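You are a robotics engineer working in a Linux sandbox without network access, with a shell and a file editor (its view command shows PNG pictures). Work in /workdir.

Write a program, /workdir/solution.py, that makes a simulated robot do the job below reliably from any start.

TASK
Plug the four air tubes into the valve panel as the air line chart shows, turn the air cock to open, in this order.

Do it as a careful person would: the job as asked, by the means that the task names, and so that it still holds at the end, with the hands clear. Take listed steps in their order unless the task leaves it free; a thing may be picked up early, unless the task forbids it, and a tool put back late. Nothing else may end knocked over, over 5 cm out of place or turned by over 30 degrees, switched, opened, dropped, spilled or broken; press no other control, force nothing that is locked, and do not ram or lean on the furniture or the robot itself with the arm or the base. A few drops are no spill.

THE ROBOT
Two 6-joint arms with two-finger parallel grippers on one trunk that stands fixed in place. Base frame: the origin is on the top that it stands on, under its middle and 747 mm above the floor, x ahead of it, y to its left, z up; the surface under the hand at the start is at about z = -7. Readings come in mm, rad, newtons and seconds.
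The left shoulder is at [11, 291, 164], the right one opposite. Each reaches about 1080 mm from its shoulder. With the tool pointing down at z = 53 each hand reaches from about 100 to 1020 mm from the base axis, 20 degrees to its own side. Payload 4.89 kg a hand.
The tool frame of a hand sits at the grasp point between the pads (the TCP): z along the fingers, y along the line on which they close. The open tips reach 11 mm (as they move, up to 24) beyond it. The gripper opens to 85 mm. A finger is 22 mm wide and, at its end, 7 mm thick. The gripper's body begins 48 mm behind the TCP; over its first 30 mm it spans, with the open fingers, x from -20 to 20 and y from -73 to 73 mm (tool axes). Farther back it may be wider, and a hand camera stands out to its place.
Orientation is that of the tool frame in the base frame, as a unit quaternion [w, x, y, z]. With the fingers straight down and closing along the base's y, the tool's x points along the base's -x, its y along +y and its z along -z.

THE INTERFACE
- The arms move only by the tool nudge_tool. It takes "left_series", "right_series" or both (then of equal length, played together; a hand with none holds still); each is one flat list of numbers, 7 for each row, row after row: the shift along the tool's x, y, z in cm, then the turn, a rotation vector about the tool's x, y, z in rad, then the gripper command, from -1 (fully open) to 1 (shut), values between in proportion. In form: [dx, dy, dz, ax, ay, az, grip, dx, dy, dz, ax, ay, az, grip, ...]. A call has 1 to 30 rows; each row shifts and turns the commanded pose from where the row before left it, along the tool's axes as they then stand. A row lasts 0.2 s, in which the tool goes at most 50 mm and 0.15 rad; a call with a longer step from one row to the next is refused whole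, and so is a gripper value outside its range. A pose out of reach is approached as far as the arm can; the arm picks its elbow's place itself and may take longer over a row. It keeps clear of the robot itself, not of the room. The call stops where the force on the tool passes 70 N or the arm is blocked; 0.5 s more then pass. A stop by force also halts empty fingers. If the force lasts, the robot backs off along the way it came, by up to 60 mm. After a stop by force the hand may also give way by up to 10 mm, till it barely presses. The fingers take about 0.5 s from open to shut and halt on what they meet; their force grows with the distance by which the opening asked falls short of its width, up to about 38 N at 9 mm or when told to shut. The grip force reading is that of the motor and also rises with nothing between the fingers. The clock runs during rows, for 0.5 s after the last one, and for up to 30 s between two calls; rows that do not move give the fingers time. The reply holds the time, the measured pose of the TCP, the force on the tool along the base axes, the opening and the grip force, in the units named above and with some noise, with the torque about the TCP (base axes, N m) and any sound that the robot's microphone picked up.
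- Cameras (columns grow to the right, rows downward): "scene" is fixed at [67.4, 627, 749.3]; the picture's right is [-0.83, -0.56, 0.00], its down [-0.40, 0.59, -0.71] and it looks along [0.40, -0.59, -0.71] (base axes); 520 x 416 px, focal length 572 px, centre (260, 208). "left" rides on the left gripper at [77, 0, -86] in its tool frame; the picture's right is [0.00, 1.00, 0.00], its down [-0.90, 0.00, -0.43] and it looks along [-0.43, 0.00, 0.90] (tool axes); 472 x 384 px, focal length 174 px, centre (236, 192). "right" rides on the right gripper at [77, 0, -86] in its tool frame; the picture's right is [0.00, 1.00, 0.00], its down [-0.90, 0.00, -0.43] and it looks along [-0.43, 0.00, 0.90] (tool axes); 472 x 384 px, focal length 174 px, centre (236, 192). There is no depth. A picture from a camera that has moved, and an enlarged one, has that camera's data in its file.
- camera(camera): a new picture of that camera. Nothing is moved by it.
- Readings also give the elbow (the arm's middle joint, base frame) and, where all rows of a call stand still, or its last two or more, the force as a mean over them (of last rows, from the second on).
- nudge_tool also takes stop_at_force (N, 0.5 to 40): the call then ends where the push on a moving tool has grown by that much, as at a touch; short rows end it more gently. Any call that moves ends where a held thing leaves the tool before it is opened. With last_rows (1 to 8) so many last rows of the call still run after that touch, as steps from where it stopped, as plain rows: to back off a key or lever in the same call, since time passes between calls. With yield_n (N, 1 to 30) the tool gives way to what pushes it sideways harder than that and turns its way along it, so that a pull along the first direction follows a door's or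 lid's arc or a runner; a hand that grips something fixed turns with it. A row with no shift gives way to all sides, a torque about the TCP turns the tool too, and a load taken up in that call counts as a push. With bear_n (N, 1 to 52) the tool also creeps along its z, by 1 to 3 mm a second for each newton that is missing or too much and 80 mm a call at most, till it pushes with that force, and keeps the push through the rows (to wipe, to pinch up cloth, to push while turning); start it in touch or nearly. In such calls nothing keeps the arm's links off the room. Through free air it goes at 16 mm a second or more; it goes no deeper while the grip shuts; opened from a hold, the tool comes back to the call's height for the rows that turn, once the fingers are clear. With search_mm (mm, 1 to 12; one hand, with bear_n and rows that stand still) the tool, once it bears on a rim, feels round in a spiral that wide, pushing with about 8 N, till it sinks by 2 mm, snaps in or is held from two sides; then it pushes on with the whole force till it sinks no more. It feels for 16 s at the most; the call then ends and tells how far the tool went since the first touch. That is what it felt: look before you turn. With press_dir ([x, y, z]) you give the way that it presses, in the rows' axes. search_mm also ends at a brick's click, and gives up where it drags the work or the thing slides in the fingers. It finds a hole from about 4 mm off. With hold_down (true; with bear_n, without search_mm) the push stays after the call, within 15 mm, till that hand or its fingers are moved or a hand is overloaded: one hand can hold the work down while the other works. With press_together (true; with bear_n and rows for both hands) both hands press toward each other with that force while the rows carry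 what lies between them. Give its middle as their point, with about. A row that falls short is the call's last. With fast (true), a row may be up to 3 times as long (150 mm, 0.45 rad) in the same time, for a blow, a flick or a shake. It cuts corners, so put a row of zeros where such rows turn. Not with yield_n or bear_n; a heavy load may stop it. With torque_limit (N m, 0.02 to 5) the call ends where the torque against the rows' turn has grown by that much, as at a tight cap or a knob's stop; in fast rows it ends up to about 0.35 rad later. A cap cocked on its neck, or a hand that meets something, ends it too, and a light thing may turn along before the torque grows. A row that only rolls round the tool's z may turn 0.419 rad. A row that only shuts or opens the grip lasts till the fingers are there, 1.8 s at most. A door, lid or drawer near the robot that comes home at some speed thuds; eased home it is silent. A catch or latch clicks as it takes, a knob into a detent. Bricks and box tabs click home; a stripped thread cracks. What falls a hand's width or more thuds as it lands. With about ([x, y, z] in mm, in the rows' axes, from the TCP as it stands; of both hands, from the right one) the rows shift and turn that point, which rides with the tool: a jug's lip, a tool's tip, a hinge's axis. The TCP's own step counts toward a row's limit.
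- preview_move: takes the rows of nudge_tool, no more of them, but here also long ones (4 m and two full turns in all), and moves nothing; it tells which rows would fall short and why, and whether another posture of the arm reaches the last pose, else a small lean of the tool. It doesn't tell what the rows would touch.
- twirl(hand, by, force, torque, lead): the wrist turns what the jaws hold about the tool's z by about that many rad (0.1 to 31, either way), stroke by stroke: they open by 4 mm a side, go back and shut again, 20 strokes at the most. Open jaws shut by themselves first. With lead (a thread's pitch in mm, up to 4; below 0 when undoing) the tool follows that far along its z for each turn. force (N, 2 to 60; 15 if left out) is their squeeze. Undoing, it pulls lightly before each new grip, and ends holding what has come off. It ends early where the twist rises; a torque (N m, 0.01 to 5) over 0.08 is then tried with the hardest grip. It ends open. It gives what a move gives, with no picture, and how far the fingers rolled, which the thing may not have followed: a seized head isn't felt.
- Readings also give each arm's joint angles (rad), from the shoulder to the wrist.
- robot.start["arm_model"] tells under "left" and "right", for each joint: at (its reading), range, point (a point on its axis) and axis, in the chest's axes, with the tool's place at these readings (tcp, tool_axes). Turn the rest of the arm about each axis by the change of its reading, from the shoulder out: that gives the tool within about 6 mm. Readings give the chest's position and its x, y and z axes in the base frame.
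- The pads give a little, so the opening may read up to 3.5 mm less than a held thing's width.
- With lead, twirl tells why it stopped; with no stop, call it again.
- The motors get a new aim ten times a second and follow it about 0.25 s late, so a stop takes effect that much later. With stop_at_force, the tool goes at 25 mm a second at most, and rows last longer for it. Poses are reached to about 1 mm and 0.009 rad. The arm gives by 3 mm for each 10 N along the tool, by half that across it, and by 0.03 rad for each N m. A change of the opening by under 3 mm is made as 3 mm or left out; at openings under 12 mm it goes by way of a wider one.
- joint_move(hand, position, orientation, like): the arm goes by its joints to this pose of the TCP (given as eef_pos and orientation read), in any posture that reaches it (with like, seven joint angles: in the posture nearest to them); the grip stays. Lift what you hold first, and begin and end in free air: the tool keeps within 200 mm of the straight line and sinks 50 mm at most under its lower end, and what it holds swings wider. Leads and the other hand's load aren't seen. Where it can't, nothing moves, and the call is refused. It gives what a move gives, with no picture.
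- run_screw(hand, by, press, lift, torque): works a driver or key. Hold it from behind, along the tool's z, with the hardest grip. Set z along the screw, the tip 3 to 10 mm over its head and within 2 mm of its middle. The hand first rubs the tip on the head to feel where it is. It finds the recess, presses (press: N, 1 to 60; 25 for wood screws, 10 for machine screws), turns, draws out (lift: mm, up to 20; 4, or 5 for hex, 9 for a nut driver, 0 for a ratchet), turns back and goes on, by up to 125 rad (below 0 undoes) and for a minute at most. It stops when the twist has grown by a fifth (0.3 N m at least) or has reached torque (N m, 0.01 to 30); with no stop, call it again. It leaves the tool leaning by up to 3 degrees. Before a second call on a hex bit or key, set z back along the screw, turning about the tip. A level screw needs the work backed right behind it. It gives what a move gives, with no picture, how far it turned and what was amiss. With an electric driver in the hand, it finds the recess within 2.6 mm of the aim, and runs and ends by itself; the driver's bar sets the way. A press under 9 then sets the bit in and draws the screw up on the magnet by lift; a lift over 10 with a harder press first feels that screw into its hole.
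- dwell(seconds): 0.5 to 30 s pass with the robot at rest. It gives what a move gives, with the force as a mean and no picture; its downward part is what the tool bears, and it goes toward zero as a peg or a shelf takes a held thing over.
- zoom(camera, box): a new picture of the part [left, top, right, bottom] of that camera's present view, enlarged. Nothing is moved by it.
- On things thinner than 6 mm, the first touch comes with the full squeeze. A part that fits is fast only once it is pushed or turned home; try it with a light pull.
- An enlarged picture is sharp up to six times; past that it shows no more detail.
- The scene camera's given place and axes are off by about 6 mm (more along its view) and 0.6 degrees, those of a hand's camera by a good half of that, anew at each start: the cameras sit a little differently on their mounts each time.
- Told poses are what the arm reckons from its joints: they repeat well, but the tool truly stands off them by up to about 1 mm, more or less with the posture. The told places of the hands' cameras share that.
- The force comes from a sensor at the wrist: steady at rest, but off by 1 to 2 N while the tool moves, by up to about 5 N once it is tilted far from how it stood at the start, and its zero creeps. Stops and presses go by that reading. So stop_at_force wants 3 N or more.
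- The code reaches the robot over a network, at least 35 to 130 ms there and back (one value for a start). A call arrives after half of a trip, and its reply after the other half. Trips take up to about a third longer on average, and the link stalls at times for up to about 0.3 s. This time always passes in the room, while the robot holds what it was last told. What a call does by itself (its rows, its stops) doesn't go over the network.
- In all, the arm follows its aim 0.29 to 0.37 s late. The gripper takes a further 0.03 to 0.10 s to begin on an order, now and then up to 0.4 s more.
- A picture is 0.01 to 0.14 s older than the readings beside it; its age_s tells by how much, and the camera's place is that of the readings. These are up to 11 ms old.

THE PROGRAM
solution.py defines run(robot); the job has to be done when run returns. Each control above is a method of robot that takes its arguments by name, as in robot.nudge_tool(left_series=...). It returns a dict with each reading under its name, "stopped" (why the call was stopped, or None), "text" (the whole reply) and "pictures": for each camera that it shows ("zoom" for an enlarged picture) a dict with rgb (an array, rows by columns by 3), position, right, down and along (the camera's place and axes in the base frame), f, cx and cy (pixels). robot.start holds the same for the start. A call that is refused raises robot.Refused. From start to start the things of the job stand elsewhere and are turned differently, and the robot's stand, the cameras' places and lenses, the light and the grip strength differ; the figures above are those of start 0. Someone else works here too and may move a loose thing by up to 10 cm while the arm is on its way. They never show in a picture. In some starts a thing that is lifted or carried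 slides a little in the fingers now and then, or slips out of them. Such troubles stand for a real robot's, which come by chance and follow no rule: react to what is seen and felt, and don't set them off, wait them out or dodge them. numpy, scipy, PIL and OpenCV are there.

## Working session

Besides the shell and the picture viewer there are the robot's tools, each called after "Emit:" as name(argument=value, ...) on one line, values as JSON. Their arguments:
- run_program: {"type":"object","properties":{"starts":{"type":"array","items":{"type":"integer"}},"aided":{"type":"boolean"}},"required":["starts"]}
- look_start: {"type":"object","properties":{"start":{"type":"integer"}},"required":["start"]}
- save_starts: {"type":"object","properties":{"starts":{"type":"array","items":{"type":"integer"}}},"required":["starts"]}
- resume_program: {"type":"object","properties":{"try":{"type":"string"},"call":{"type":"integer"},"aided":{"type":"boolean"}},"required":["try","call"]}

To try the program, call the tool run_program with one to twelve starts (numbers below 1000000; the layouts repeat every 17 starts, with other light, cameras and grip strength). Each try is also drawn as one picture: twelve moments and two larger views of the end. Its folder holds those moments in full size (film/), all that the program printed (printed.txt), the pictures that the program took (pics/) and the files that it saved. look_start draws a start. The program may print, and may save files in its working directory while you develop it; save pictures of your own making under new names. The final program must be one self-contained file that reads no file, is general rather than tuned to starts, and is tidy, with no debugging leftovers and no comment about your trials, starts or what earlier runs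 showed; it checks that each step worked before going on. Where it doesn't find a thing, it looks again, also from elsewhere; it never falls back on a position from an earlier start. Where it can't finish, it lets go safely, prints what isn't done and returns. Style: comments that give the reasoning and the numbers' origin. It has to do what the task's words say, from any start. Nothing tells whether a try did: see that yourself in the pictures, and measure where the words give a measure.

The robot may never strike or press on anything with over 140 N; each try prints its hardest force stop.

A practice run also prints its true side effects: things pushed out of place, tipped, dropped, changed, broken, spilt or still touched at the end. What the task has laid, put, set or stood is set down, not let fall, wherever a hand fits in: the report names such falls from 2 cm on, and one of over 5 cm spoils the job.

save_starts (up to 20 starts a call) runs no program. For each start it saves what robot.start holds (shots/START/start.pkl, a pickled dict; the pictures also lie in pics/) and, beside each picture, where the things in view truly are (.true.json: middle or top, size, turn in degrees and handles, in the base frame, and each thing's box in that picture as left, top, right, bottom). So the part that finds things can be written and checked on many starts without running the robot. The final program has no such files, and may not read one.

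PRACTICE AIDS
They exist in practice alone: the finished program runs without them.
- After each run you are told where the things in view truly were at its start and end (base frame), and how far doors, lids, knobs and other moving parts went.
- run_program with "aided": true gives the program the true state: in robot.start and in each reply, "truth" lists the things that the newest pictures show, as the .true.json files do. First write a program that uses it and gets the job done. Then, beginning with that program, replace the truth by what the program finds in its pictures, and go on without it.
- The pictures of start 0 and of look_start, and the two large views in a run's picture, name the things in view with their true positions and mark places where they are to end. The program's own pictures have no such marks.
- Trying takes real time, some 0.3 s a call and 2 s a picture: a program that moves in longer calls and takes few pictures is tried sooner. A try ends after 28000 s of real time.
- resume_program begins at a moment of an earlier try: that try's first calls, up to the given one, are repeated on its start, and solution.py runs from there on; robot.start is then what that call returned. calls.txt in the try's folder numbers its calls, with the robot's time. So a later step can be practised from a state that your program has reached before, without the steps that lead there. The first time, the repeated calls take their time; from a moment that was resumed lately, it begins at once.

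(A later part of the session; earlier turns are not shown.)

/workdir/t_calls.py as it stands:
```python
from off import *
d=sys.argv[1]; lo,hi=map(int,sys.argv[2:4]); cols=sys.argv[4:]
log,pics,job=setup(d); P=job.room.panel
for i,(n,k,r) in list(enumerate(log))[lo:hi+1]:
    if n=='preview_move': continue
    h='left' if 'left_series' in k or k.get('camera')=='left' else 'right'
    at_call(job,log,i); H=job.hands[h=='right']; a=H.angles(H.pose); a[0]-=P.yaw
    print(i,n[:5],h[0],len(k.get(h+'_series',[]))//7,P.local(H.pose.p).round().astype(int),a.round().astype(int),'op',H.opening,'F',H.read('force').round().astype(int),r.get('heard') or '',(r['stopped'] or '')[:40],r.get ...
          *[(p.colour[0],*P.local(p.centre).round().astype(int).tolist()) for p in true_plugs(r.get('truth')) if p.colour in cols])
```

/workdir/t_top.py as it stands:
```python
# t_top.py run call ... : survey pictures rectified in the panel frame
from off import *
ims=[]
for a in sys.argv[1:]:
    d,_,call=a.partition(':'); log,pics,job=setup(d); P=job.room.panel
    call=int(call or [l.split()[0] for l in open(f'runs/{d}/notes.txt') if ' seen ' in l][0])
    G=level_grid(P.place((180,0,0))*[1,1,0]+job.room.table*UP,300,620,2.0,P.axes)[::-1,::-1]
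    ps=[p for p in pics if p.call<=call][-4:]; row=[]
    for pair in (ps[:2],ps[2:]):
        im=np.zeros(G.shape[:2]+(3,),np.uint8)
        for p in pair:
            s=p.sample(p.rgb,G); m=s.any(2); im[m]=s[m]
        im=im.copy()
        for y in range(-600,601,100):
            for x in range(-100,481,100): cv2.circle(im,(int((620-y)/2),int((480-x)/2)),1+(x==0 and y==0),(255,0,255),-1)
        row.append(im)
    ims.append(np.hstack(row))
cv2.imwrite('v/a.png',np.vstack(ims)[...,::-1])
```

```bash
cd /workdir && python t_top.py 030_start0:89 030_start0:93 030_start13:272 030_start13:348 && python t_calls.py 030_start0 64 104 green && python t_calls.py 030_start13 326 384 green
```

```text
64 zoom r 0 [ 262 -245    0] [78 45  0] op 18.4 F [-1  0  0]   None ('g', 262, 144, -46) ('g', 259, -259, -46)
65 nudge r 1 [ 261 -245   -9] [78 43  0] op 18.4 F [-1  0  0]   83.4 ('g', 262, 144, -46) ('g', 259, -259, -46)
66 nudge r 11 [ 261 -245  -27] [78 43  0] op 18.4 F [-1  0  1]  stopped in row 11 (right hand): the forc 86.3 ('g', 262, 144, -46) ('g', 259, -259, -46)
67 nudge r 1 [ 261 -245  -26] [78 43  0] op 18.4 F [-1  0  0]   87.3 ('g', 262, 144, -46) ('g', 259, -259, -46)
68 nudge r 1 [ 261 -245  -26] [78 42  0] op 13.3 F [-1  0  0]   88.4 ('g', 262, 144, -46) ('g', 258, -259, -46)
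69 nudge r 4 [ 261 -245   25] [78 42  0] op 13.3 F [-1  0  0]   89.9 ('g', 260, 139, -46) ('g', 258, -259, 6)
71 nudge r 9 [293 -96 344] [78  1  0] op 13.3 F [ 0  0 -1]   92.6 ('g', 282, 118, 55) ('g', 293, -93, 319)
73 nudge r 16 [141 172 293] [149 -60  29] op 13.3 F [ 0 -1 -1]   96.9 ('g', 69, 300, 38) ('g', 120, 180, 284)
74 nudge r 9 [141 171  88] [149 -60  28] op 13.3 F [ 0 -1  0]   99.4 ('g', 93, 348, -32) ('g', 119, 179, 80)
76 nudge r 5 [94 59 69] [145 -45   0] op 13.3 F [0 0 0]   101.3 ('g', -61, 338, -40) ('g', 78, 70, 54)
77 nudge r 7 [ 27 105  44] [145 -45   0] op 13.3 F [ 0 -1 -1]   103.5 ('g', -87, 368, -44) ('g', 11, 116, 29)
78 nudge r 1 [ 27 105  44] [145 -45   0] op 13.3 F [ 0 -1  0]   104.4 ('g', -86, 369, -44) ('g', 11, 116, 29)
79 nudge r 3 [ 28 105  17] [145 -46  -1] op 13.3 F [ 0 -1  1] snap stopped in row 3 (right hand): it sank a 110.7 ('g', -86, 369, -44) ('g', 11, 117, 10)
80 nudge r 1 [ 28 105  17] [145 -46  -1] op 20.7 F [ 0 -1  0]   112.0 ('g', -86, 369, -44) ('g', 11, 117, 10)
81 nudge r 6 [94 59 69] [145 -45   0] op 20.7 F [ 0 -1 -1]   113.9 ('g', -85, 369, -44) ('g', 11, 117, 10)
83 nudge r 21 [281 -27 279] [ 0 10  0] op 84.8 F [ 0  0 -1]   119.1 ('g', -85, 371, -44) ('g', 11, 117, 10)
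84 zoom r 0 [281 -27 279] [ 0 10  0] op 84.8 F [ 0  0 -1]   None ('g', -85, 371, -44) ('g', 11, 117, 10)
85 zoom r 0 [281 -27 279] [ 0 10  0] op 84.8 F [ 0  0 -1]   None ('g', -85, 371, -44) ('g', 11, 117, 10)
87 nudge r 6 [190 167 316] [-20  -3   2] op 84.8 F [0 0 0]   121.6 ('g', -85, 372, -43) ('g', 11, 117, 10)
88 zoom r 0 [190 167 316] [-20  -3   2] op 84.8 F [0 0 0]   None ('g', -85, 373, -43) ('g', 11, 117, 10)
89 zoom r 0 [190 167 316] [-20  -3   2] op 84.8 F [0 0 0]   None ('g', -85, 373, -43) ('g', 11, 117, 10)
91 nudge r 7 [ 186 -119  319] [ 0 -5  0] op 84.8 F [0 0 0]   124.8 ('g', -84, 375, -43) ('g', 11, 117, 10)
92 zoom r 0 [ 186 -119  319] [ 0 -5  0] op 84.8 F [0 0 0]   None ('g', -84, 375, -43) ('g', 11, 117, 10)
93 zoom r 0 [ 186 -119  319] [ 0 -5  0] op 84.8 F [0 0 0]   None ('g', -84, 375, -43) ('g', 11, 117, 10)
95 nudge r 6 [328  42 272] [ 0 18  0] op 84.8 F [ 0  0 -1]   127.3 ('g', -84, 377, -43) ('g', 11, 117, 10)
96 zoom r 0 [328  42 272] [ 0 18  0] op 84.8 F [ 0  0 -1]   None ('g', -84, 377, -43) ('g', 11, 117, 10)
97 zoom r 0 [328  42 272] [ 0 18  0] op 84.8 F [ 0  0 -1]   None ('g', -84, 377, -43) ('g', 11, 117, 10)
99 nudge r 6 [126 121 334] [  0 -13   0] op 84.8 F [0 0 1]   129.7 ('g', -84, 379, -43) ('g', 11, 117, 10)
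100 zoom r 0 [126 121 334] [  0 -13   0] op 84.8 F [0 0 1]   None ('g', -84, 379, -43) ('g', 11, 117, 10)
101 zoom r 0 [126 121 334] [  0 -13   0] op 84.8 F [0 0 1]   None ('g', -84, 379, -43) ('g', 11, 117, 10)
103 nudge r 15 [ 151 -440  496] [-2  0  0] op 84.8 F [0 0 0]   134.8 ('g', -84, 381, -43) ('g', 11, 117, 10)
326 nudge l 11 [147 186 -26] [-86  42   0] op 18.5 F [-2 -2  1]  stopped in row 11 (left hand): the force 514.9 ('g', 6, -140, 81) ('g', 145, 202, -46)
327 nudge l 1 [147 186 -25] [-85  42   0] op 18.5 F [-3 -1  0]   515.8 ('g', 6, -140, 81) ('g', 145, 202, -46)
328 nudge l 1 [147 186 -25] [-85  42   0] op 13.2 F [-2 -1  0]   517.0 ('g', 6, -139, 81) ('g', 146, 202, -46)
329 nudge l 5 [171 186  26] [-85  42   0] op 13.2 F [-2 -1  0]   518.7 ('g', 4, -145, 60) ('g', 170, 202, 6)
331 nudge l 9 [161  35 351] [-86   0   0] op 13.2 F [ 0  0 -1]   521.5 ('g', 26, -110, 69) ('g', 161, 32, 325)
333 nudge l 15 [ 132 -110  298] [-149  -60  -29] op 13.2 F [-1  0  1]   525.5 ('g', 0, -42, 60) ('g', 110, -117, 288)
334 nudge l 9 [ 131 -108   90] [-149  -60  -29] op 13.2 F [-1  0  1]   528.0 ('g', 24, 33, -2) ('g', 108, -116, 80)
336 nudge l 5 [83  4 70] [-145  -45    0] op 13.2 F [0 0 0]   530.0 ('g', 15, 44, -6) ('g', 67, -7, 53)
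337 nudge l 7 [ 16 -44  45] [-145  -45    0] op 13.2 F [1 0 2]   532.1 ('g', 14, 48, -7) ('g', 0, -55, 29)
338 nudge l 3 [ 16 -40  21] [-145  -47    1] op 12.9 F [1 0 0] snap stopped in row 3 (left hand): it sank an 538.1 ('g', 14, 48, -7) ('g', -1, -52, 10)
339 nudge l 1 [ 17 -42  21] [-145  -47    1] op 19.9 F [ 4 -2  1]   539.3 ('g', 14, 42, -8) ('g', -1, -52, 10)
340 nudge l 6 [82  5 69] [-145  -45    0] op 20.7 F [0 0 0]   541.2 ('g', 14, 48, -7) ('g', -1, -52, 10)
342 nudge l 21 [195  73 316] [ 0 -4  0] op 84.8 F [0 0 0]   546.4 ('g', 14, 48, -7) ('g', -1, -52, 10)
343 zoom l 0 [195  73 316] [ 0 -4  0] op 84.8 F [0 0 0]   None ('g', 14, 48, -7) ('g', -1, -52, 10)
344 zoom l 0 [195  73 316] [ 0 -4  0] op 84.8 F [0 0 0]   None ('g', 14, 48, -7) ('g', -1, -52, 10)
346 nudge l 6 [ 281 -147  277] [ 0 11  0] op 84.8 F [0 0 0]   548.8 ('g', 14, 48, -7) ('g', -1, -52, 10)
347 zoom l 0 [ 281 -147  277] [ 0 11  0] op 84.8 F [0 0 0]   None ('g', 14, 48, -7) ('g', -1, -52, 10)
348 zoom l 0 [ 281 -147  277] [ 0 11  0] op 84.8 F [0 0 0]   None ('g', 14, 48, -7) ('g', -1, -52, 10)
350 nudge l 12 [230 260 501] [-8  0  0] op 84.8 F [0 0 0]   553.8 ('g', 14, 48, -7) ('g', -1, -52, 10)
352 nudge r 18 [ 36 100 160] [121   6  16] op 85.1 F [ 0 -1  0]   558.4 ('g', 14, 42, -8) ('g', -1, -52, 10)
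353 zoom r 0 [ 36 100 160] [121   6  16] op 85.1 F [ 0 -1  0]   None ('g', 14, 42, -8) ('g', -1, -52, 10)
355 nudge r 18 [39 70 30] [91 58 39] op 17.9 F [ 1 -2 -1]   563.1 ('g', 14, 51, -8) ('g', -1, -52, 10)
356 zoom r 0 [39 70 30] [91 58 39] op 17.9 F [ 1 -2 -1]   None ('g', 14, 51, -8) ('g', -1, -52, 10)
357 nudge r 1 [39 70 29] [92 58 39] op 26.0 F [ 0 -2 -1]   565.0 ('g', 13, 51, -7) ('g', 0, -52, 10)
358 nudge r 3 [46 91 51] [92 57 39] op 26.0 F [ 0 -4  0]   566.2 ('g', 13, 51, -7) ('g', 0, -52, 10)
360 nudge r 20 [ 186 -237  320] [ 0 -5  0] op 85.1 F [0 0 0]   571.1 ('g', 13, 51, -7) ('g', 0, -52, 10)
361 zoom r 0 [ 186 -237  320] [ 0 -5  0] op 85.1 F [0 0 0]   None ('g', 13, 51, -7) ('g', 0, -52, 10)
362 zoom r 0 [ 186 -237  320] [ 0 -5  0] op 85.1 F [0 0 0]   None ('g', 13, 51, -7) ('g', 0, -52, 10)
364 nudge r 6 [329 -78 271] [ 0 18  0] op 85.1 F [-1  0  0]   574.9 ('g', 13, 51, -7) ('g', 0, -52, 10)
365 zoom r 0 [329 -78 271] [ 0 18  0] op 85.1 F [-1  0  0]   None ('g', 13, 51, -7) ('g', 0, -52, 10)
366 zoom r 0 [329 -78 271] [ 0 18  0] op 85.1 F [-1  0  0]   None ('g', 13, 51, -7) ('g', 0, -52, 10)
368 nudge r 6 [128   5 333] [  0 -13   0] op 85.1 F [ 0 -1  1]   578.2 ('g', 13, 51, -7) ('g', 0, -52, 10)
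369 zoom r 0 [128   5 333] [  0 -13   0] op 85.1 F [ 0 -1  1]   None ('g', 13, 51, -7) ('g', 0, -52, 10)
370 zoom r 0 [128   5 333] [  0 -13   0] op 85.1 F [ 0 -1  1]   None ('g', 13, 51, -7) ('g', 0, -52, 10)
372 nudge r 16 [ 88 113 133] [93 15 30] op 85.1 F [ 0 -2 -1]   586.5 ('g', 13, 51, -7) ('g', 0, -52, 10)
373 zoom r 0 [ 88 113 133] [93 15 30] op 85.1 F [ 0 -2 -1]   None ('g', 13, 51, -7) ('g', 0, -52, 10)
375 nudge r 6 [40 70 26] [93 45 40] op 18.5 F [ 0 -2 -1]   588.8 ('g', 13, 51, -7) ('g', 0, -52, 10)
376 zoom r 0 [40 70 26] [93 45 40] op 18.5 F [ 0 -2 -1]   None ('g', 13, 51, -7) ('g', 0, -52, 10)
377 nudge r 7 [34 61 53] [89 18 20] op 18.5 F [ 0 -1  0]   591.7 ('g', 13, 51, -7) ('g', 0, -52, 10)
378 nudge r 4 [29 62 36] [90 18 20] op 18.8 F [16 -2 40]   593.2 ('g', 13, 51, -7) ('g', 0, -52, 11)
379 nudge r 2 [29 62 35] [90 18 21] op 17.9 F [3 1 1]  stopped in row 2 (right hand): the force 594.4 ('g', 13, 51, -7) ('g', 0, -52, 11)
380 nudge r 1 [30 62 35] [90 17 20] op 26.0 F [ 4 -1  3]   595.6 ('g', 13, 51, -7) ('g', 0, -52, 11)
381 nudge r 3 [43 74 93] [90 17 20] op 26.0 F [ 0 -1 -1]   597.0 ('g', 14, 51, -7) ('g', 0, -52, 11)
383 nudge r 17 [ 165 -441  503] [-8  0  0] op 26.0 F [-1  0  0]   601.5 ('g', 14, 51, -7) ('g', 0, -52, 11)
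```

View /workdir/v/a.png

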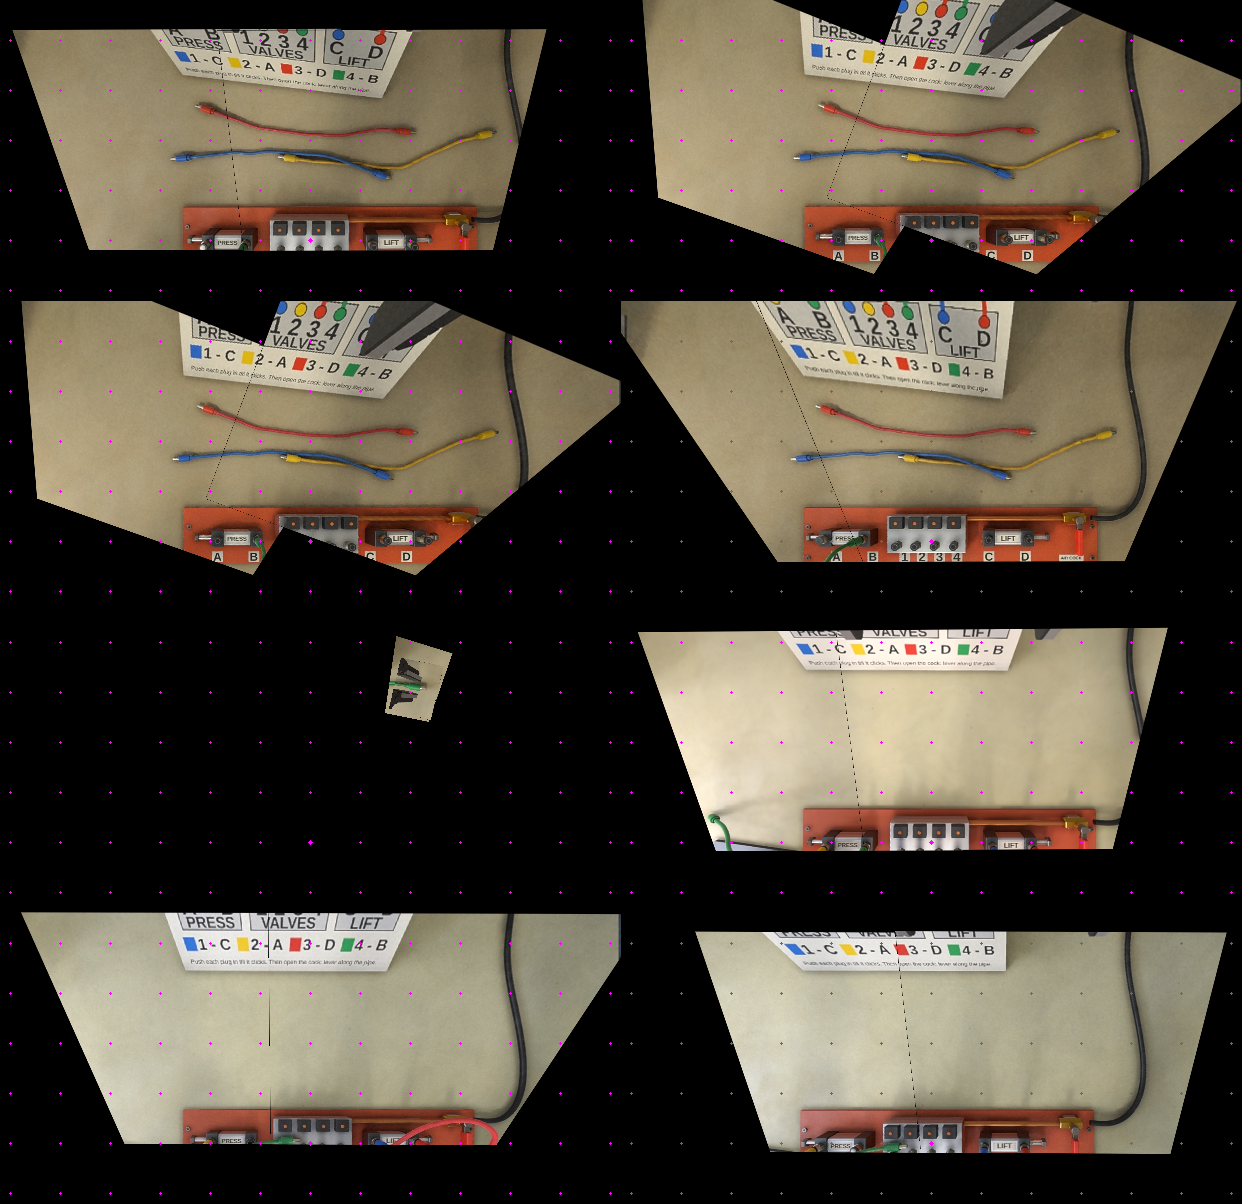

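```bash
cd /workdir && cat src/p6_sight.py src/p7_cock.py off.py
```

```text
# --------------------------------------------------------------------------- finding plugs

class Sight:
    """What one picture shows of the tubes: for each colour, how deep each pixel lies inside it."""

    def __init__(self, picture, room):
        self.picture, self.room = picture, room
        # The chart's drawing and the seated plugs have the tubes' colours too, the cock and its pipe two of them.
        free = picture.unhidden() & ~picture.shade(
            [room.chart.on_face([-0.5, 0.5, 0.5, -0.5], [0.09, 0.09, 1, 1])]
            + [room.panel.ports[port] + list(itertools.product((-8, 8), (-8, 8), (0, 28))) for port in room.seated])
        self.clear = dict.fromkeys(COLOURS, free)
        self.clear["red"] = self.clear["yellow"] = free & ~picture.shade(room.panel.solids(Panel.SUPPLY, 1.5))
        self.maps = {colour: m * self.clear[colour] for colour, m in colour_maps(picture).items()}
        # The plate's orange lies between red and yellow, 5 to 13 degrees of hue from red.
        hue, plate = wrap(hue_and_saturation(picture.rgb)[0]), picture.shade(room.panel.solids([Panel.PLATE, *Panel.FITTINGS], 1.5))
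        if plate.any():
            hue -= np.median(np.append(hue[plate & (plate_orange(picture.rgb) > 0.5)], 15))
            self.maps["red"][plate] *= ramp(hue[plate], -3, -5.5)
            self.maps["yellow"][plate] *= ramp(hue[plate], 12, 18)
        self.outlines, self.others = {}, {}
        self.mm = (picture.at[2] - room.table) / max(-picture.axes[2, 2], 0.5) / picture.f    # a pixel, on the table

    def outline(self, colour):
        """Two layers: the signed distance (pixels) into the colour, and 1 where an edge of it would show."""
        if colour not in self.outlines:
            fine = cv2.resize(self.maps[colour], None, fx=2, fy=2, interpolation=cv2.INTER_LINEAR) > 0.5
            # Highlights leave streaks without colour, some 2 mm wide.
            size = int(5 / self.mm) | 1
            fine = cv2.morphologyEx(fine.astype(np.uint8), cv2.MORPH_CLOSE,
                                    cv2.getStructuringElement(cv2.MORPH_ELLIPSE, (size, size)))
            holes, _ = ndimage.label(fine == 0)
            fine[(np.bincount(holes.ravel()) < 20 * size ** 2)[holes]] = 1
            inside, outside = (cv2.distanceTransform(m, cv2.DIST_L2, cv2.DIST_MASK_PRECISE) for m in (fine, 1 - fine))
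            depth = cv2.resize(np.clip(inside - outside, -200, 200) / 2, None, fx=0.5, fy=0.5,
                               interpolation=cv2.INTER_AREA)
            others = np.max([m for name, m in self.maps.items() if name != colour], 0) > 0.5
            known = ndimage.binary_erosion(self.clear[colour] & ~others, iterations=2)
            self.outlines[colour] = np.dstack([depth, known]).astype(np.float32)
        return self.outlines[colour]

    def lumps(self, colour):
        """Pixels amid patches of the colour as thick as a plug.  A tube is half as thick."""
        depth = self.outline(colour)[..., 0] * self.mm
        found = peaks(cv2.GaussianBlur(np.maximum(depth, 0), (0, 0), 3 / self.mm), 2.7, int(16 / self.mm) | 1)
        return [at[::-1] for at in found if 4.2 < depth[tuple(at)] < 12][:8]

    def lying_across(self, colour):
        """The colours that fill a break in this colour's tube: those tubes lie on top of it."""
        labels, _ = ndimage.label(self.maps[colour] > 0.5, np.ones((3, 3)))
        areas = np.bincount(labels.ravel())[1:] * self.mm ** 2
        pieces = [np.argwhere(labels == k + 1) for k in np.argsort(-areas)[:6] if areas[k] > 50]
        across = set()
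        for a, b in itertools.combinations(pieces, 2):
            apart, nearest = cKDTree(a).query(b)
            if apart.min() * self.mm < 60:
                line = np.linspace(a[nearest[apart.argmin()]], b[apart.argmin()], 12)[2:-2].round().astype(int)
                across |= {other for other, m in self.maps.items()
                           if other != colour and m[tuple(line.T)].mean() > 0.4}
        return across

    def clutter(self, points, colour):
        """1 where another tube or something black (the hose) shows at these points; nan where they are hidden."""
        if colour not in self.others:
            brightness = cv2.GaussianBlur(self.picture.rgb.max(2).astype(np.float32), (0, 0), 2 / self.mm)
            things = np.max([m for name, m in self.maps.items() if name != colour]
                            + [ramp(brightness / np.median(brightness), 0.36, 0.28)], 0)
            self.others[colour] = np.where(self.clear["blue"], things, np.nan).astype(np.float32)
        return self.picture.sample(self.others[colour], points, np.nan)

    def filled(self, plug):
        """The part of the plug's body that shows its colour.  The plug may be a stack of many."""
        centre, nose = plug.centre[..., None, :], plug.nose[..., None, :]
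        across = unit(np.cross(nose, centre - self.picture.at))
        along, aside = np.array(list(itertools.product((-8, -4, 0, 4, 8), (-4.5, 0, 4.5)))).T[..., None]
        depth = self.picture.sample(self.outline(plug.colour), centre + along * nose + aside * across)[..., 0]
        return (depth > 0).mean(-1)

    def misfit(self, plug):
        """For points on the plug's outline: how far (mm) they lie inside its colour, and their weights.
        The plug may be a stack of many."""
        centre, nose = plug.centre[..., None, :], plug.nose[..., None, :]
        view = centre - self.picture.at
        across = unit(np.cross(nose, view))
        facing = (unit(view) * nose).sum(-1, keepdims=True)
        # An end's rim is on the outline with the half that appears to bulge away from the body.
        bulge = np.cross(across, nose) * -np.sign(facing)
        along, aside, out = Plug.OUTLINE.T[..., None]
        depth, known = np.moveaxis(self.picture.sample(
            self.outline(plug.colour), centre + along * nose + aside * across + out * bulge), -1, 0)
        # Where the plug faces the camera, its nipple hides the middle of the front rim.
        behind_nipple = (facing < -0.15) & (along > 0) & (np.abs(aside) < 3.6)
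        # Seen at a slant, the body covers the first of what is behind it.
        covered = (aside ** 2 < 25.5) & (along < 0) & (
            (-Plug.HALF - along) * np.sqrt(1 - facing ** 2) < (Plug.RADIUS - np.abs(aside) / 2 + out) * np.abs(facing))
        pixels = self.picture.project(centre + across) - self.picture.project(centre)
        return depth / np.linalg.norm(pixels, axis=-1), known * ~(behind_nipple | covered)[..., 0]


def fit_plug(guess, sights, any_way=True):
    """The plug whose outline best fits these sights, starting from a guess; and how well it fits (0 to 1)."""
    lowest = sights[0].room.table + Plug.RADIUS

    def match(plug):
        good = shown = 0
        for sight in sights:
            depth, weight = sight.misfit(plug)
            # Blur and shade make an outline look up to a pixel thicker or thinner all round.
            thicker = (weight * np.clip(depth, -3, 3)).sum(-1, keepdims=True) / (weight.sum(-1, keepdims=True) + 1)
            good += (weight * ramp(np.abs(depth - np.clip(thicker, -sight.mm, sight.mm)), 2.6, 0.7)).sum(-1)
            shown += weight.sum(-1)
        # What is hidden counts neither way, but half an outline is too little to go by.  Seen
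        # end on, a plug is a mere disc that fits any lump, so a steep one must fit better.
        part = good / np.maximum(shown, len(Plug.OUTLINE))
        return part * np.max([sight.filled(plug) for sight in sights], 0) - 0.12 * plug.nose[..., 2] ** 2

    def unpack(x):
        return Plug(guess.colour, x[:3], unit(x[3:6]))

    def refine(start):
        weights = [sight.misfit(start)[1] for sight in sights]

        def residuals(x):
            # x[6]: how much thicker it looks than it is.  Short of a second view, it lies on the table.
            plug = unpack(x)
            return np.concatenate([w * (sight.misfit(plug)[0] - x[6]) for sight, w in zip(sights, weights)] + [[
                10 * (np.linalg.norm(x[3:6]) - 1), 2 * x[6], 0.03 * (x[2] - lowest), 0.5 * x[5]]])

        steps = np.diag([0.4] * 3 + [0.03] * 3 + [0.2])     # wide enough to ride over the pixels' steps
        return unpack(least_squares(
            residuals, [*start.centre, *start.nose, 0.0],
            lambda x: np.column_stack([(residuals(x + d) - residuals(x - d)) / (2 * d.sum()) for d in steps]),
            loss="cauchy", f_scale=1.0, x_scale=steps.diagonal(), max_nfev=15).x)

    starts = [guess]
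    if any_way:
        noses = np.array([np.cos(tilt) * level(way) - np.sin(tilt) * UP for tilt in np.radians([0, 25, 50, 75, -25])
                          for way in np.arange(0, 360, 15.0)])
        tries = Plug(guess.colour, np.concatenate([guess.centre + s * noses for s in (-3, 0, 3)]), np.tile(noses, (3, 1)))
        score = match(tries)
        if score.max() < 0.35:
            return guess, 0.0
        best = {*np.argsort(-score)[:2], np.argmax(score * (tries.nose[:, 2] == 0))}
        starts = [Plug(guess.colour, tries.centre[i], tries.nose[i]) for i in best]
    best = refine(max(map(refine, starts), key=match))
    # The depth is the least certain, and the plug cannot lie in the table.
    view = np.mean([sight.picture.at for sight in sights if sight.filled(best) > 0.5] or [sights[-1].picture.at], 0) - best.centre
    return best._replace(centre=best.centre + view / view[2] * max(lowest - best.centre[2], 0)), float(match(best))


def find_plugs(sights, colour):
    """All plugs of this colour that the sights show, with how well each fits, the best first."""
    table = sights[0].room.table
    rays = [(sight.picture.at, sight.picture.ray(pixel)) for sight in sights for pixel in sight.lumps(colour)]
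    places = []
    for (a, u), (b, v) in itertools.combinations(rays, 2):
        if np.linalg.norm(a - b) > 30 and u @ v < 0.995:
            s, t = np.linalg.lstsq(np.column_stack([u, -v]), b - a, rcond=None)[0]
            if np.linalg.norm(a + s * u - b - t * v) < 8 and -5 < a[2] + s * u[2] - table < 200:
                places.append((a + s * u + b + t * v) / 2)
    places += [a + u * (table + Plug.RADIUS - a[2]) / u[2] for a, u in rays]
    found = []
    for place in places:
        if all(np.linalg.norm(place - plug.centre) > 10 for plug, _ in found):
            plug, fit = fit_plug(Plug(colour, place, UP), sights)
            if fit > 0.74 and plug.centre[2] > table:
                found.append((plug, fit))
    found.sort(key=lambda f: -f[1])
    return [(plug, fit) for i, (plug, fit) in enumerate(found)
            if all(np.linalg.norm(plug.centre - better.centre) > 20 for better, _ in found[:i])]


def crowding(plug, sights):
    """How much of the table under the fingertips is taken by other things (0 to 1), right and left of the plug."""
    table = sights[0].room.table
    ahead = level(bearing(plug.nose))
    sides = np.array([level_grid(np.array([*plug.centre[:2], table + 4]) - 4 * ahead + side * 12 * np.cross(UP, ahead),
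                                 6, 5, 1.0, turn(UP, bearing(ahead))) for side in (-1, 1)])
    # What is low shows there from every side; what hangs above it does not.
    seen = np.fmin.reduce([sight.clutter(sides, plug.colour).mean((1, 2)) for sight in sights])
    # The fingers stay over the tubes if the plug is raised by as much as they are thick.
    raised = ramp(plug.centre[2] - table - Plug.RADIUS, 5, 9)
    return np.nan_to_num(seen) * (1 - 0.8 * raised)


def caught_at(colour, sights):
    """The corner of the chart (1: left, -1: right) that stands on this tube, or 0.  Such a tube
    runs up to the front edge and shows again behind the side edge, but not in front of the corner."""
    chart = sights[0].room.chart

    def shows(centre, half_deep, half_wide):
        points = level_grid(centre, half_deep, half_wide, 1.0, chart.axes)
        return any(sight.picture.sample(sight.maps[colour], points).sum() > 30 for sight in sights)    # mm2

    for side in (1, -1):
        corner, out, back = chart.on_face(side / 2, 0) + 3 * UP, chart.outward(side), chart.axes[:, 0]
        if (shows(corner - 50 * out - 7 * back, 12, 42) and shows(corner + 45 * out + 65 * back, 55, 45)
                and not shows(corner + 3 * out - 22 * back, 25, 7)):
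            return side
    return 0


def litter(plug, sights):
    """How much of the table within 25 mm of where a plug is to lie is taken by other things (0 to 1)."""
    around = level_grid(np.array([*plug.centre[:2], sights[0].room.table + 3]), 25, 25, 2.0)
    return np.nan_to_num(np.fmin.reduce([sight.clutter(around, plug.colour) for sight in sights])).mean()


# --------------------------------------------------------------------------- finding the air cock

def find_cock(picture, panel):
    """From a picture taken right above it: the cock's axis, at the lever's height, and the
    lever's angle (0 is shut, across the pipe; 90 is open).  None if they don't show."""
    step = 0.4
    grid = level_grid(panel.place(Panel.COCK) + 5 * UP, 22, 22, step)
    hue, saturation, _ = hue_and_saturation(picture.rgb)
    # The head of the axis is a grey disc, 14 across, amid brass and orange.
    grey = ramp(picture.sample(saturation, grid, 1.0), 0.6, 0.4).astype(np.float32)
    radius = np.linalg.norm(level_grid(np.zeros(3), 10, 10, step), axis=-1)
    disc, around = radius < 6.5, (radius > 7.5) & (radius < 10)
    match = cv2.matchTemplate(grey, (disc / disc.sum() - around / around.sum()).astype(np.float32), cv2.TM_CCORR)
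    if match.max() < 0.4:
        return None
    head = grid[tuple(np.add(np.unravel_index(match.argmax(), match.shape), len(radius) // 2))]
    # The red sleeve differs little from the plate, but does so along both of its straight edges.
    angles = np.arange(-15, 105.1, 0.5)
    way, across = level(panel.yaw + 180 + angles)[:, None], level(panel.yaw + 270 + angles)[:, None]
    middle = head + way * np.linspace(*Panel.LEVER, 24)[:, None]
    rgb = cv2.GaussianBlur(picture.rgb.astype(np.float32), (0, 0), 1.0)
    red = (ramp(np.abs(wrap(hue - 6)), 22, 14) * ramp(saturation, 0.42, 0.55)).astype(np.float32)
    edges = []
    for side in (-1, 1):
        inner, outer = (picture.sample(rgb, middle + side * aside * across) for aside in (3.3, 6.2))
        contrast = np.linalg.norm(inner - outer, axis=-1) / np.linalg.norm(inner + outer + 1, axis=-1)
        edges.append(np.minimum(contrast, 0.08) * picture.sample(red, middle + side * 2.5 * across))
    score = ndimage.uniform_filter1d(np.minimum(*edges).mean(1), 5)
    if score.max() < 0.035:
        return None
    best = score > 0.9 * score.max()
    return head - 5 * UP, float(np.median(angles[best]))
import glob,pickle,sys,json
for f in sorted(glob.glob('src/p[0-9]_*.py')): exec(compile(open(f).read(),f,'exec'))
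class FH:
    def __init__(s,gap=85,mount=None): s.gap=gap; s.mount=np.zeros(6) if mount is None else np.array(mount)
def load(d):
    log=pickle.load(open(d+'/log.pkl','rb')); pics=[]; gap={'left':85,'right':85}
    for i,(n,k,r) in enumerate(log):
        for p in r.get('pictures',{}).values():
            if p['rgb'].ndim==1: p['rgb']=cv2.imdecode(p['rgb'],1)
        for h in gap:
            if h+'_opening' in r: gap[h]=r[h+'_opening']
        if n in('camera','zoom') and k['camera']!='scene':
            p=Picture(list(r['pictures'].values())[0],FH(gap[k['camera']])); p.name=k['camera']; p.truth=r.get('truth'); p.call=i; pics.append(p)
    return log,pics
def truth0(s):
    T={}
    for f in glob.glob(f'shots/{s%17}/pics/*.true.json'):
        for t in json.load(open(f))['things']: T[(t['name'],tuple(t['centre']))]=t
    return list(T.values())

def setup(d):
    """job (room as at the end) and calibrated pictures of a logged run"""
    import os
    d=d if '/' in d else 'runs/'+d
    log,pics=load(d)
    class RB: start=log[0][2]
    job=Job(RB); room=job.room
    for p in pics: p.hand=job.hands[p.name=='right']
    if os.path.exists(d+'/room.pkl'):
        r=pickle.load(open(d+'/room.pkl','rb')); room.table=r['table']; room.walls=r['walls']; job.wiring=r['wiring']
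        room.panel=Panel([0,0,0],0); room.panel.__dict__.update(r['panel']); room.chart=Chart([0,0,0],0,1); room.chart.__dict__.update(r['chart'])
        for h,m,q in zip(job.hands,r['mounts'],r['rests']): h.mount=m; h.rest=h.station=Pose(*q)
    else:
        room.walls=find_walls(pics[0],room.table) or find_walls(pics[1],room.table); k=[p.name for p in pics].index('left')
        for hand in job.hands:
            while hand.clearance(hand.rest) < 5 and abs(hand.rest.p[1]) > 200: hand.rest = hand.station = shifted(hand.rest, (0, -20 * hand.side, 0))
        room.panel=find_plate(pics[k],room.table); sight=[]
        for i,p in enumerate(pics[k+2:k+12]):
            p.remount(p.hand.mount); c=p.on_level(np.array(p.rgb.shape[1::-1])/2,room.panel.origin[2]); a=room.panel.local(c)[1]
            for n in ('AB' if a>90 else 'CD' if a<-90 else '1234'):
                px=find_ring(p,room.panel.ports[n],13,room.panel.scale)
                if px is not None: sight.append((p,n,px))
            if sight: room.panel,miss=fit_panel(room.panel,sight,job.hands)
        room.table=room.panel.origin[2]-Panel.MOUTH_HEIGHT*room.panel.scale
        room.chart,job.wiring=read_chart(pics[k+1].remount(job.hands[0].mount),room); P=room.panel; C=room.chart
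        pickle.dump(dict(table=room.table,walls=room.walls,panel=P and P.__dict__,chart=C and C.__dict__,mounts=[h.mount for h in job.hands],rests=[tuple(h.rest) for h in job.hands],wiring=job.wiring),open(d+'/room.pkl','wb'))
    for p in pics: p.remount(p.hand.mount)
    job.planner=Planner(room,job.hands,job.wiring)
    return log,pics,job
def at_call(job,log,n):
    for _,_,r in log[:n+1]: job.readings.update(r)
def true_plugs(T):
    out=[]
    for t in T or []:
        if t['name'].endswith('air plug'):
            col=t['name'].split()[0]; c=np.array(t['centre']); tube=[u for u in T if u['name']==col+' air tube']
            if not tube: continue
            back=min((np.array(k) for k in tube[0]['corners']),key=lambda k:np.linalg.norm(k-c))
            n=unit(c-back); out.append(Plug(col,c-3.3*n,n))
    return out
def err(p,T):
    c=[q for q in T if q.colour==p.colour]
    if not c: return 'none'
    q=min(c,key=lambda q:np.linalg.norm(q.centre-p.centre)); d=p.centre-q.centre; a=unit(np.cross(UP,q.nose))
    return f'{d@q.nose:5.1f} {d@a:5.1f} {d[2]:5.1f} yaw {wrap(bearing(p.nose)-bearing(q.nose)):4.0f} tilt {p.tilt:4.0f}/{q.tilt:3.0f}'

def sim_job(s):
    """a Job with the room taken from the truth of a saved start"""
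    st=pickle.load(open(f'shots/{s}/start.pkl','rb')); T=truth0(s)
    class RB: start=st
    job=Job(RB); room=job.room
    ch=[t for t in T if 'chart' in t['name']][0]; ck=[t for t in T if t['name']=='air cock'][0]
    room.walls=pickle.load(open('walls.pkl','rb'))[s%17]; yaw=bearing(room.walls[0][0]); room.table=ch['foot_top_z'][0]
    room.panel=Panel(np.array(ck['pivot'])-turn(UP,yaw)@Panel.COCK,yaw)
    cy=wrap(ch['yaw']+90); room.chart=Chart(np.array([*ch['centre'][:2],room.table])-level(cy)*ch['size'][1]/2,cy,ch['size'][0])
    job.wiring=dict(blue=('1','C'),yellow=('A','2'),red=('3','D'),green=('B','4'))
    return job,true_plugs(T)
def note(*a): pass
def TRUTH(*a): return ''
def explain(h,pose,gap=21,working=True):
    room,other=h.room,h.other; joints,at,P,r=h.balls(pose,gap); out={}
    if np.isnan(joints).any(): return 'unreach'
    margin=np.where(np.arange(len(r))<h.HAND,12.,3. if working else 20.)
    def put(k,d,first=0): d=(d-r)[first:]; out[f'{k}{d.argmin()+first}']=round(d.min())
    put('fix',room.fixed_distance(P)-margin); put('chart',room.chart.distance(P)-margin-.6); put('low',np.where(r<15,999,room.low_distance(P)-margin))
    put('upper',segment_distance(P,at['shoulder'],at['upper_end'])-82,h.WRIST); put('shoul',segment_distance(P,at['shoulder'],h.base)-90,h.WRIST)
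    put('fore',segment_distance(P,at['elbow'],at['fore_end'])-62,h.HAND)
    put('base',segment_distance(P,h.base*[1,1,0],h.base)-85,h.WRIST); put('obase',segment_distance(P,other.base*[1,1,0],other.base)-85,h.WRIST)
    ix=np.arange(len(r)); put('arch',room.arch_distance(P).clip(-999,999)-np.select([ix<h.ELBOW,np.tile(not working,len(r)),ix<h.HAND,r>21],[-999,25,5,-15],-999))
    _,_,c,sz=other.balls(other.station,85); D=cdist(P,c)-sz; put(f'oth{np.unravel_index((D-r[:,None]).argmin(),D.shape)[1]}_',D.min(1)-28)
    rm=np.minimum(joints-h.limits[:,0],h.limits[:,1]-joints); out[f'j{rm.argmin()+1}']=round(3*(rm.min()-4))
    k=min(out,key=out.get); return f'{k}:{out[k]}'
```

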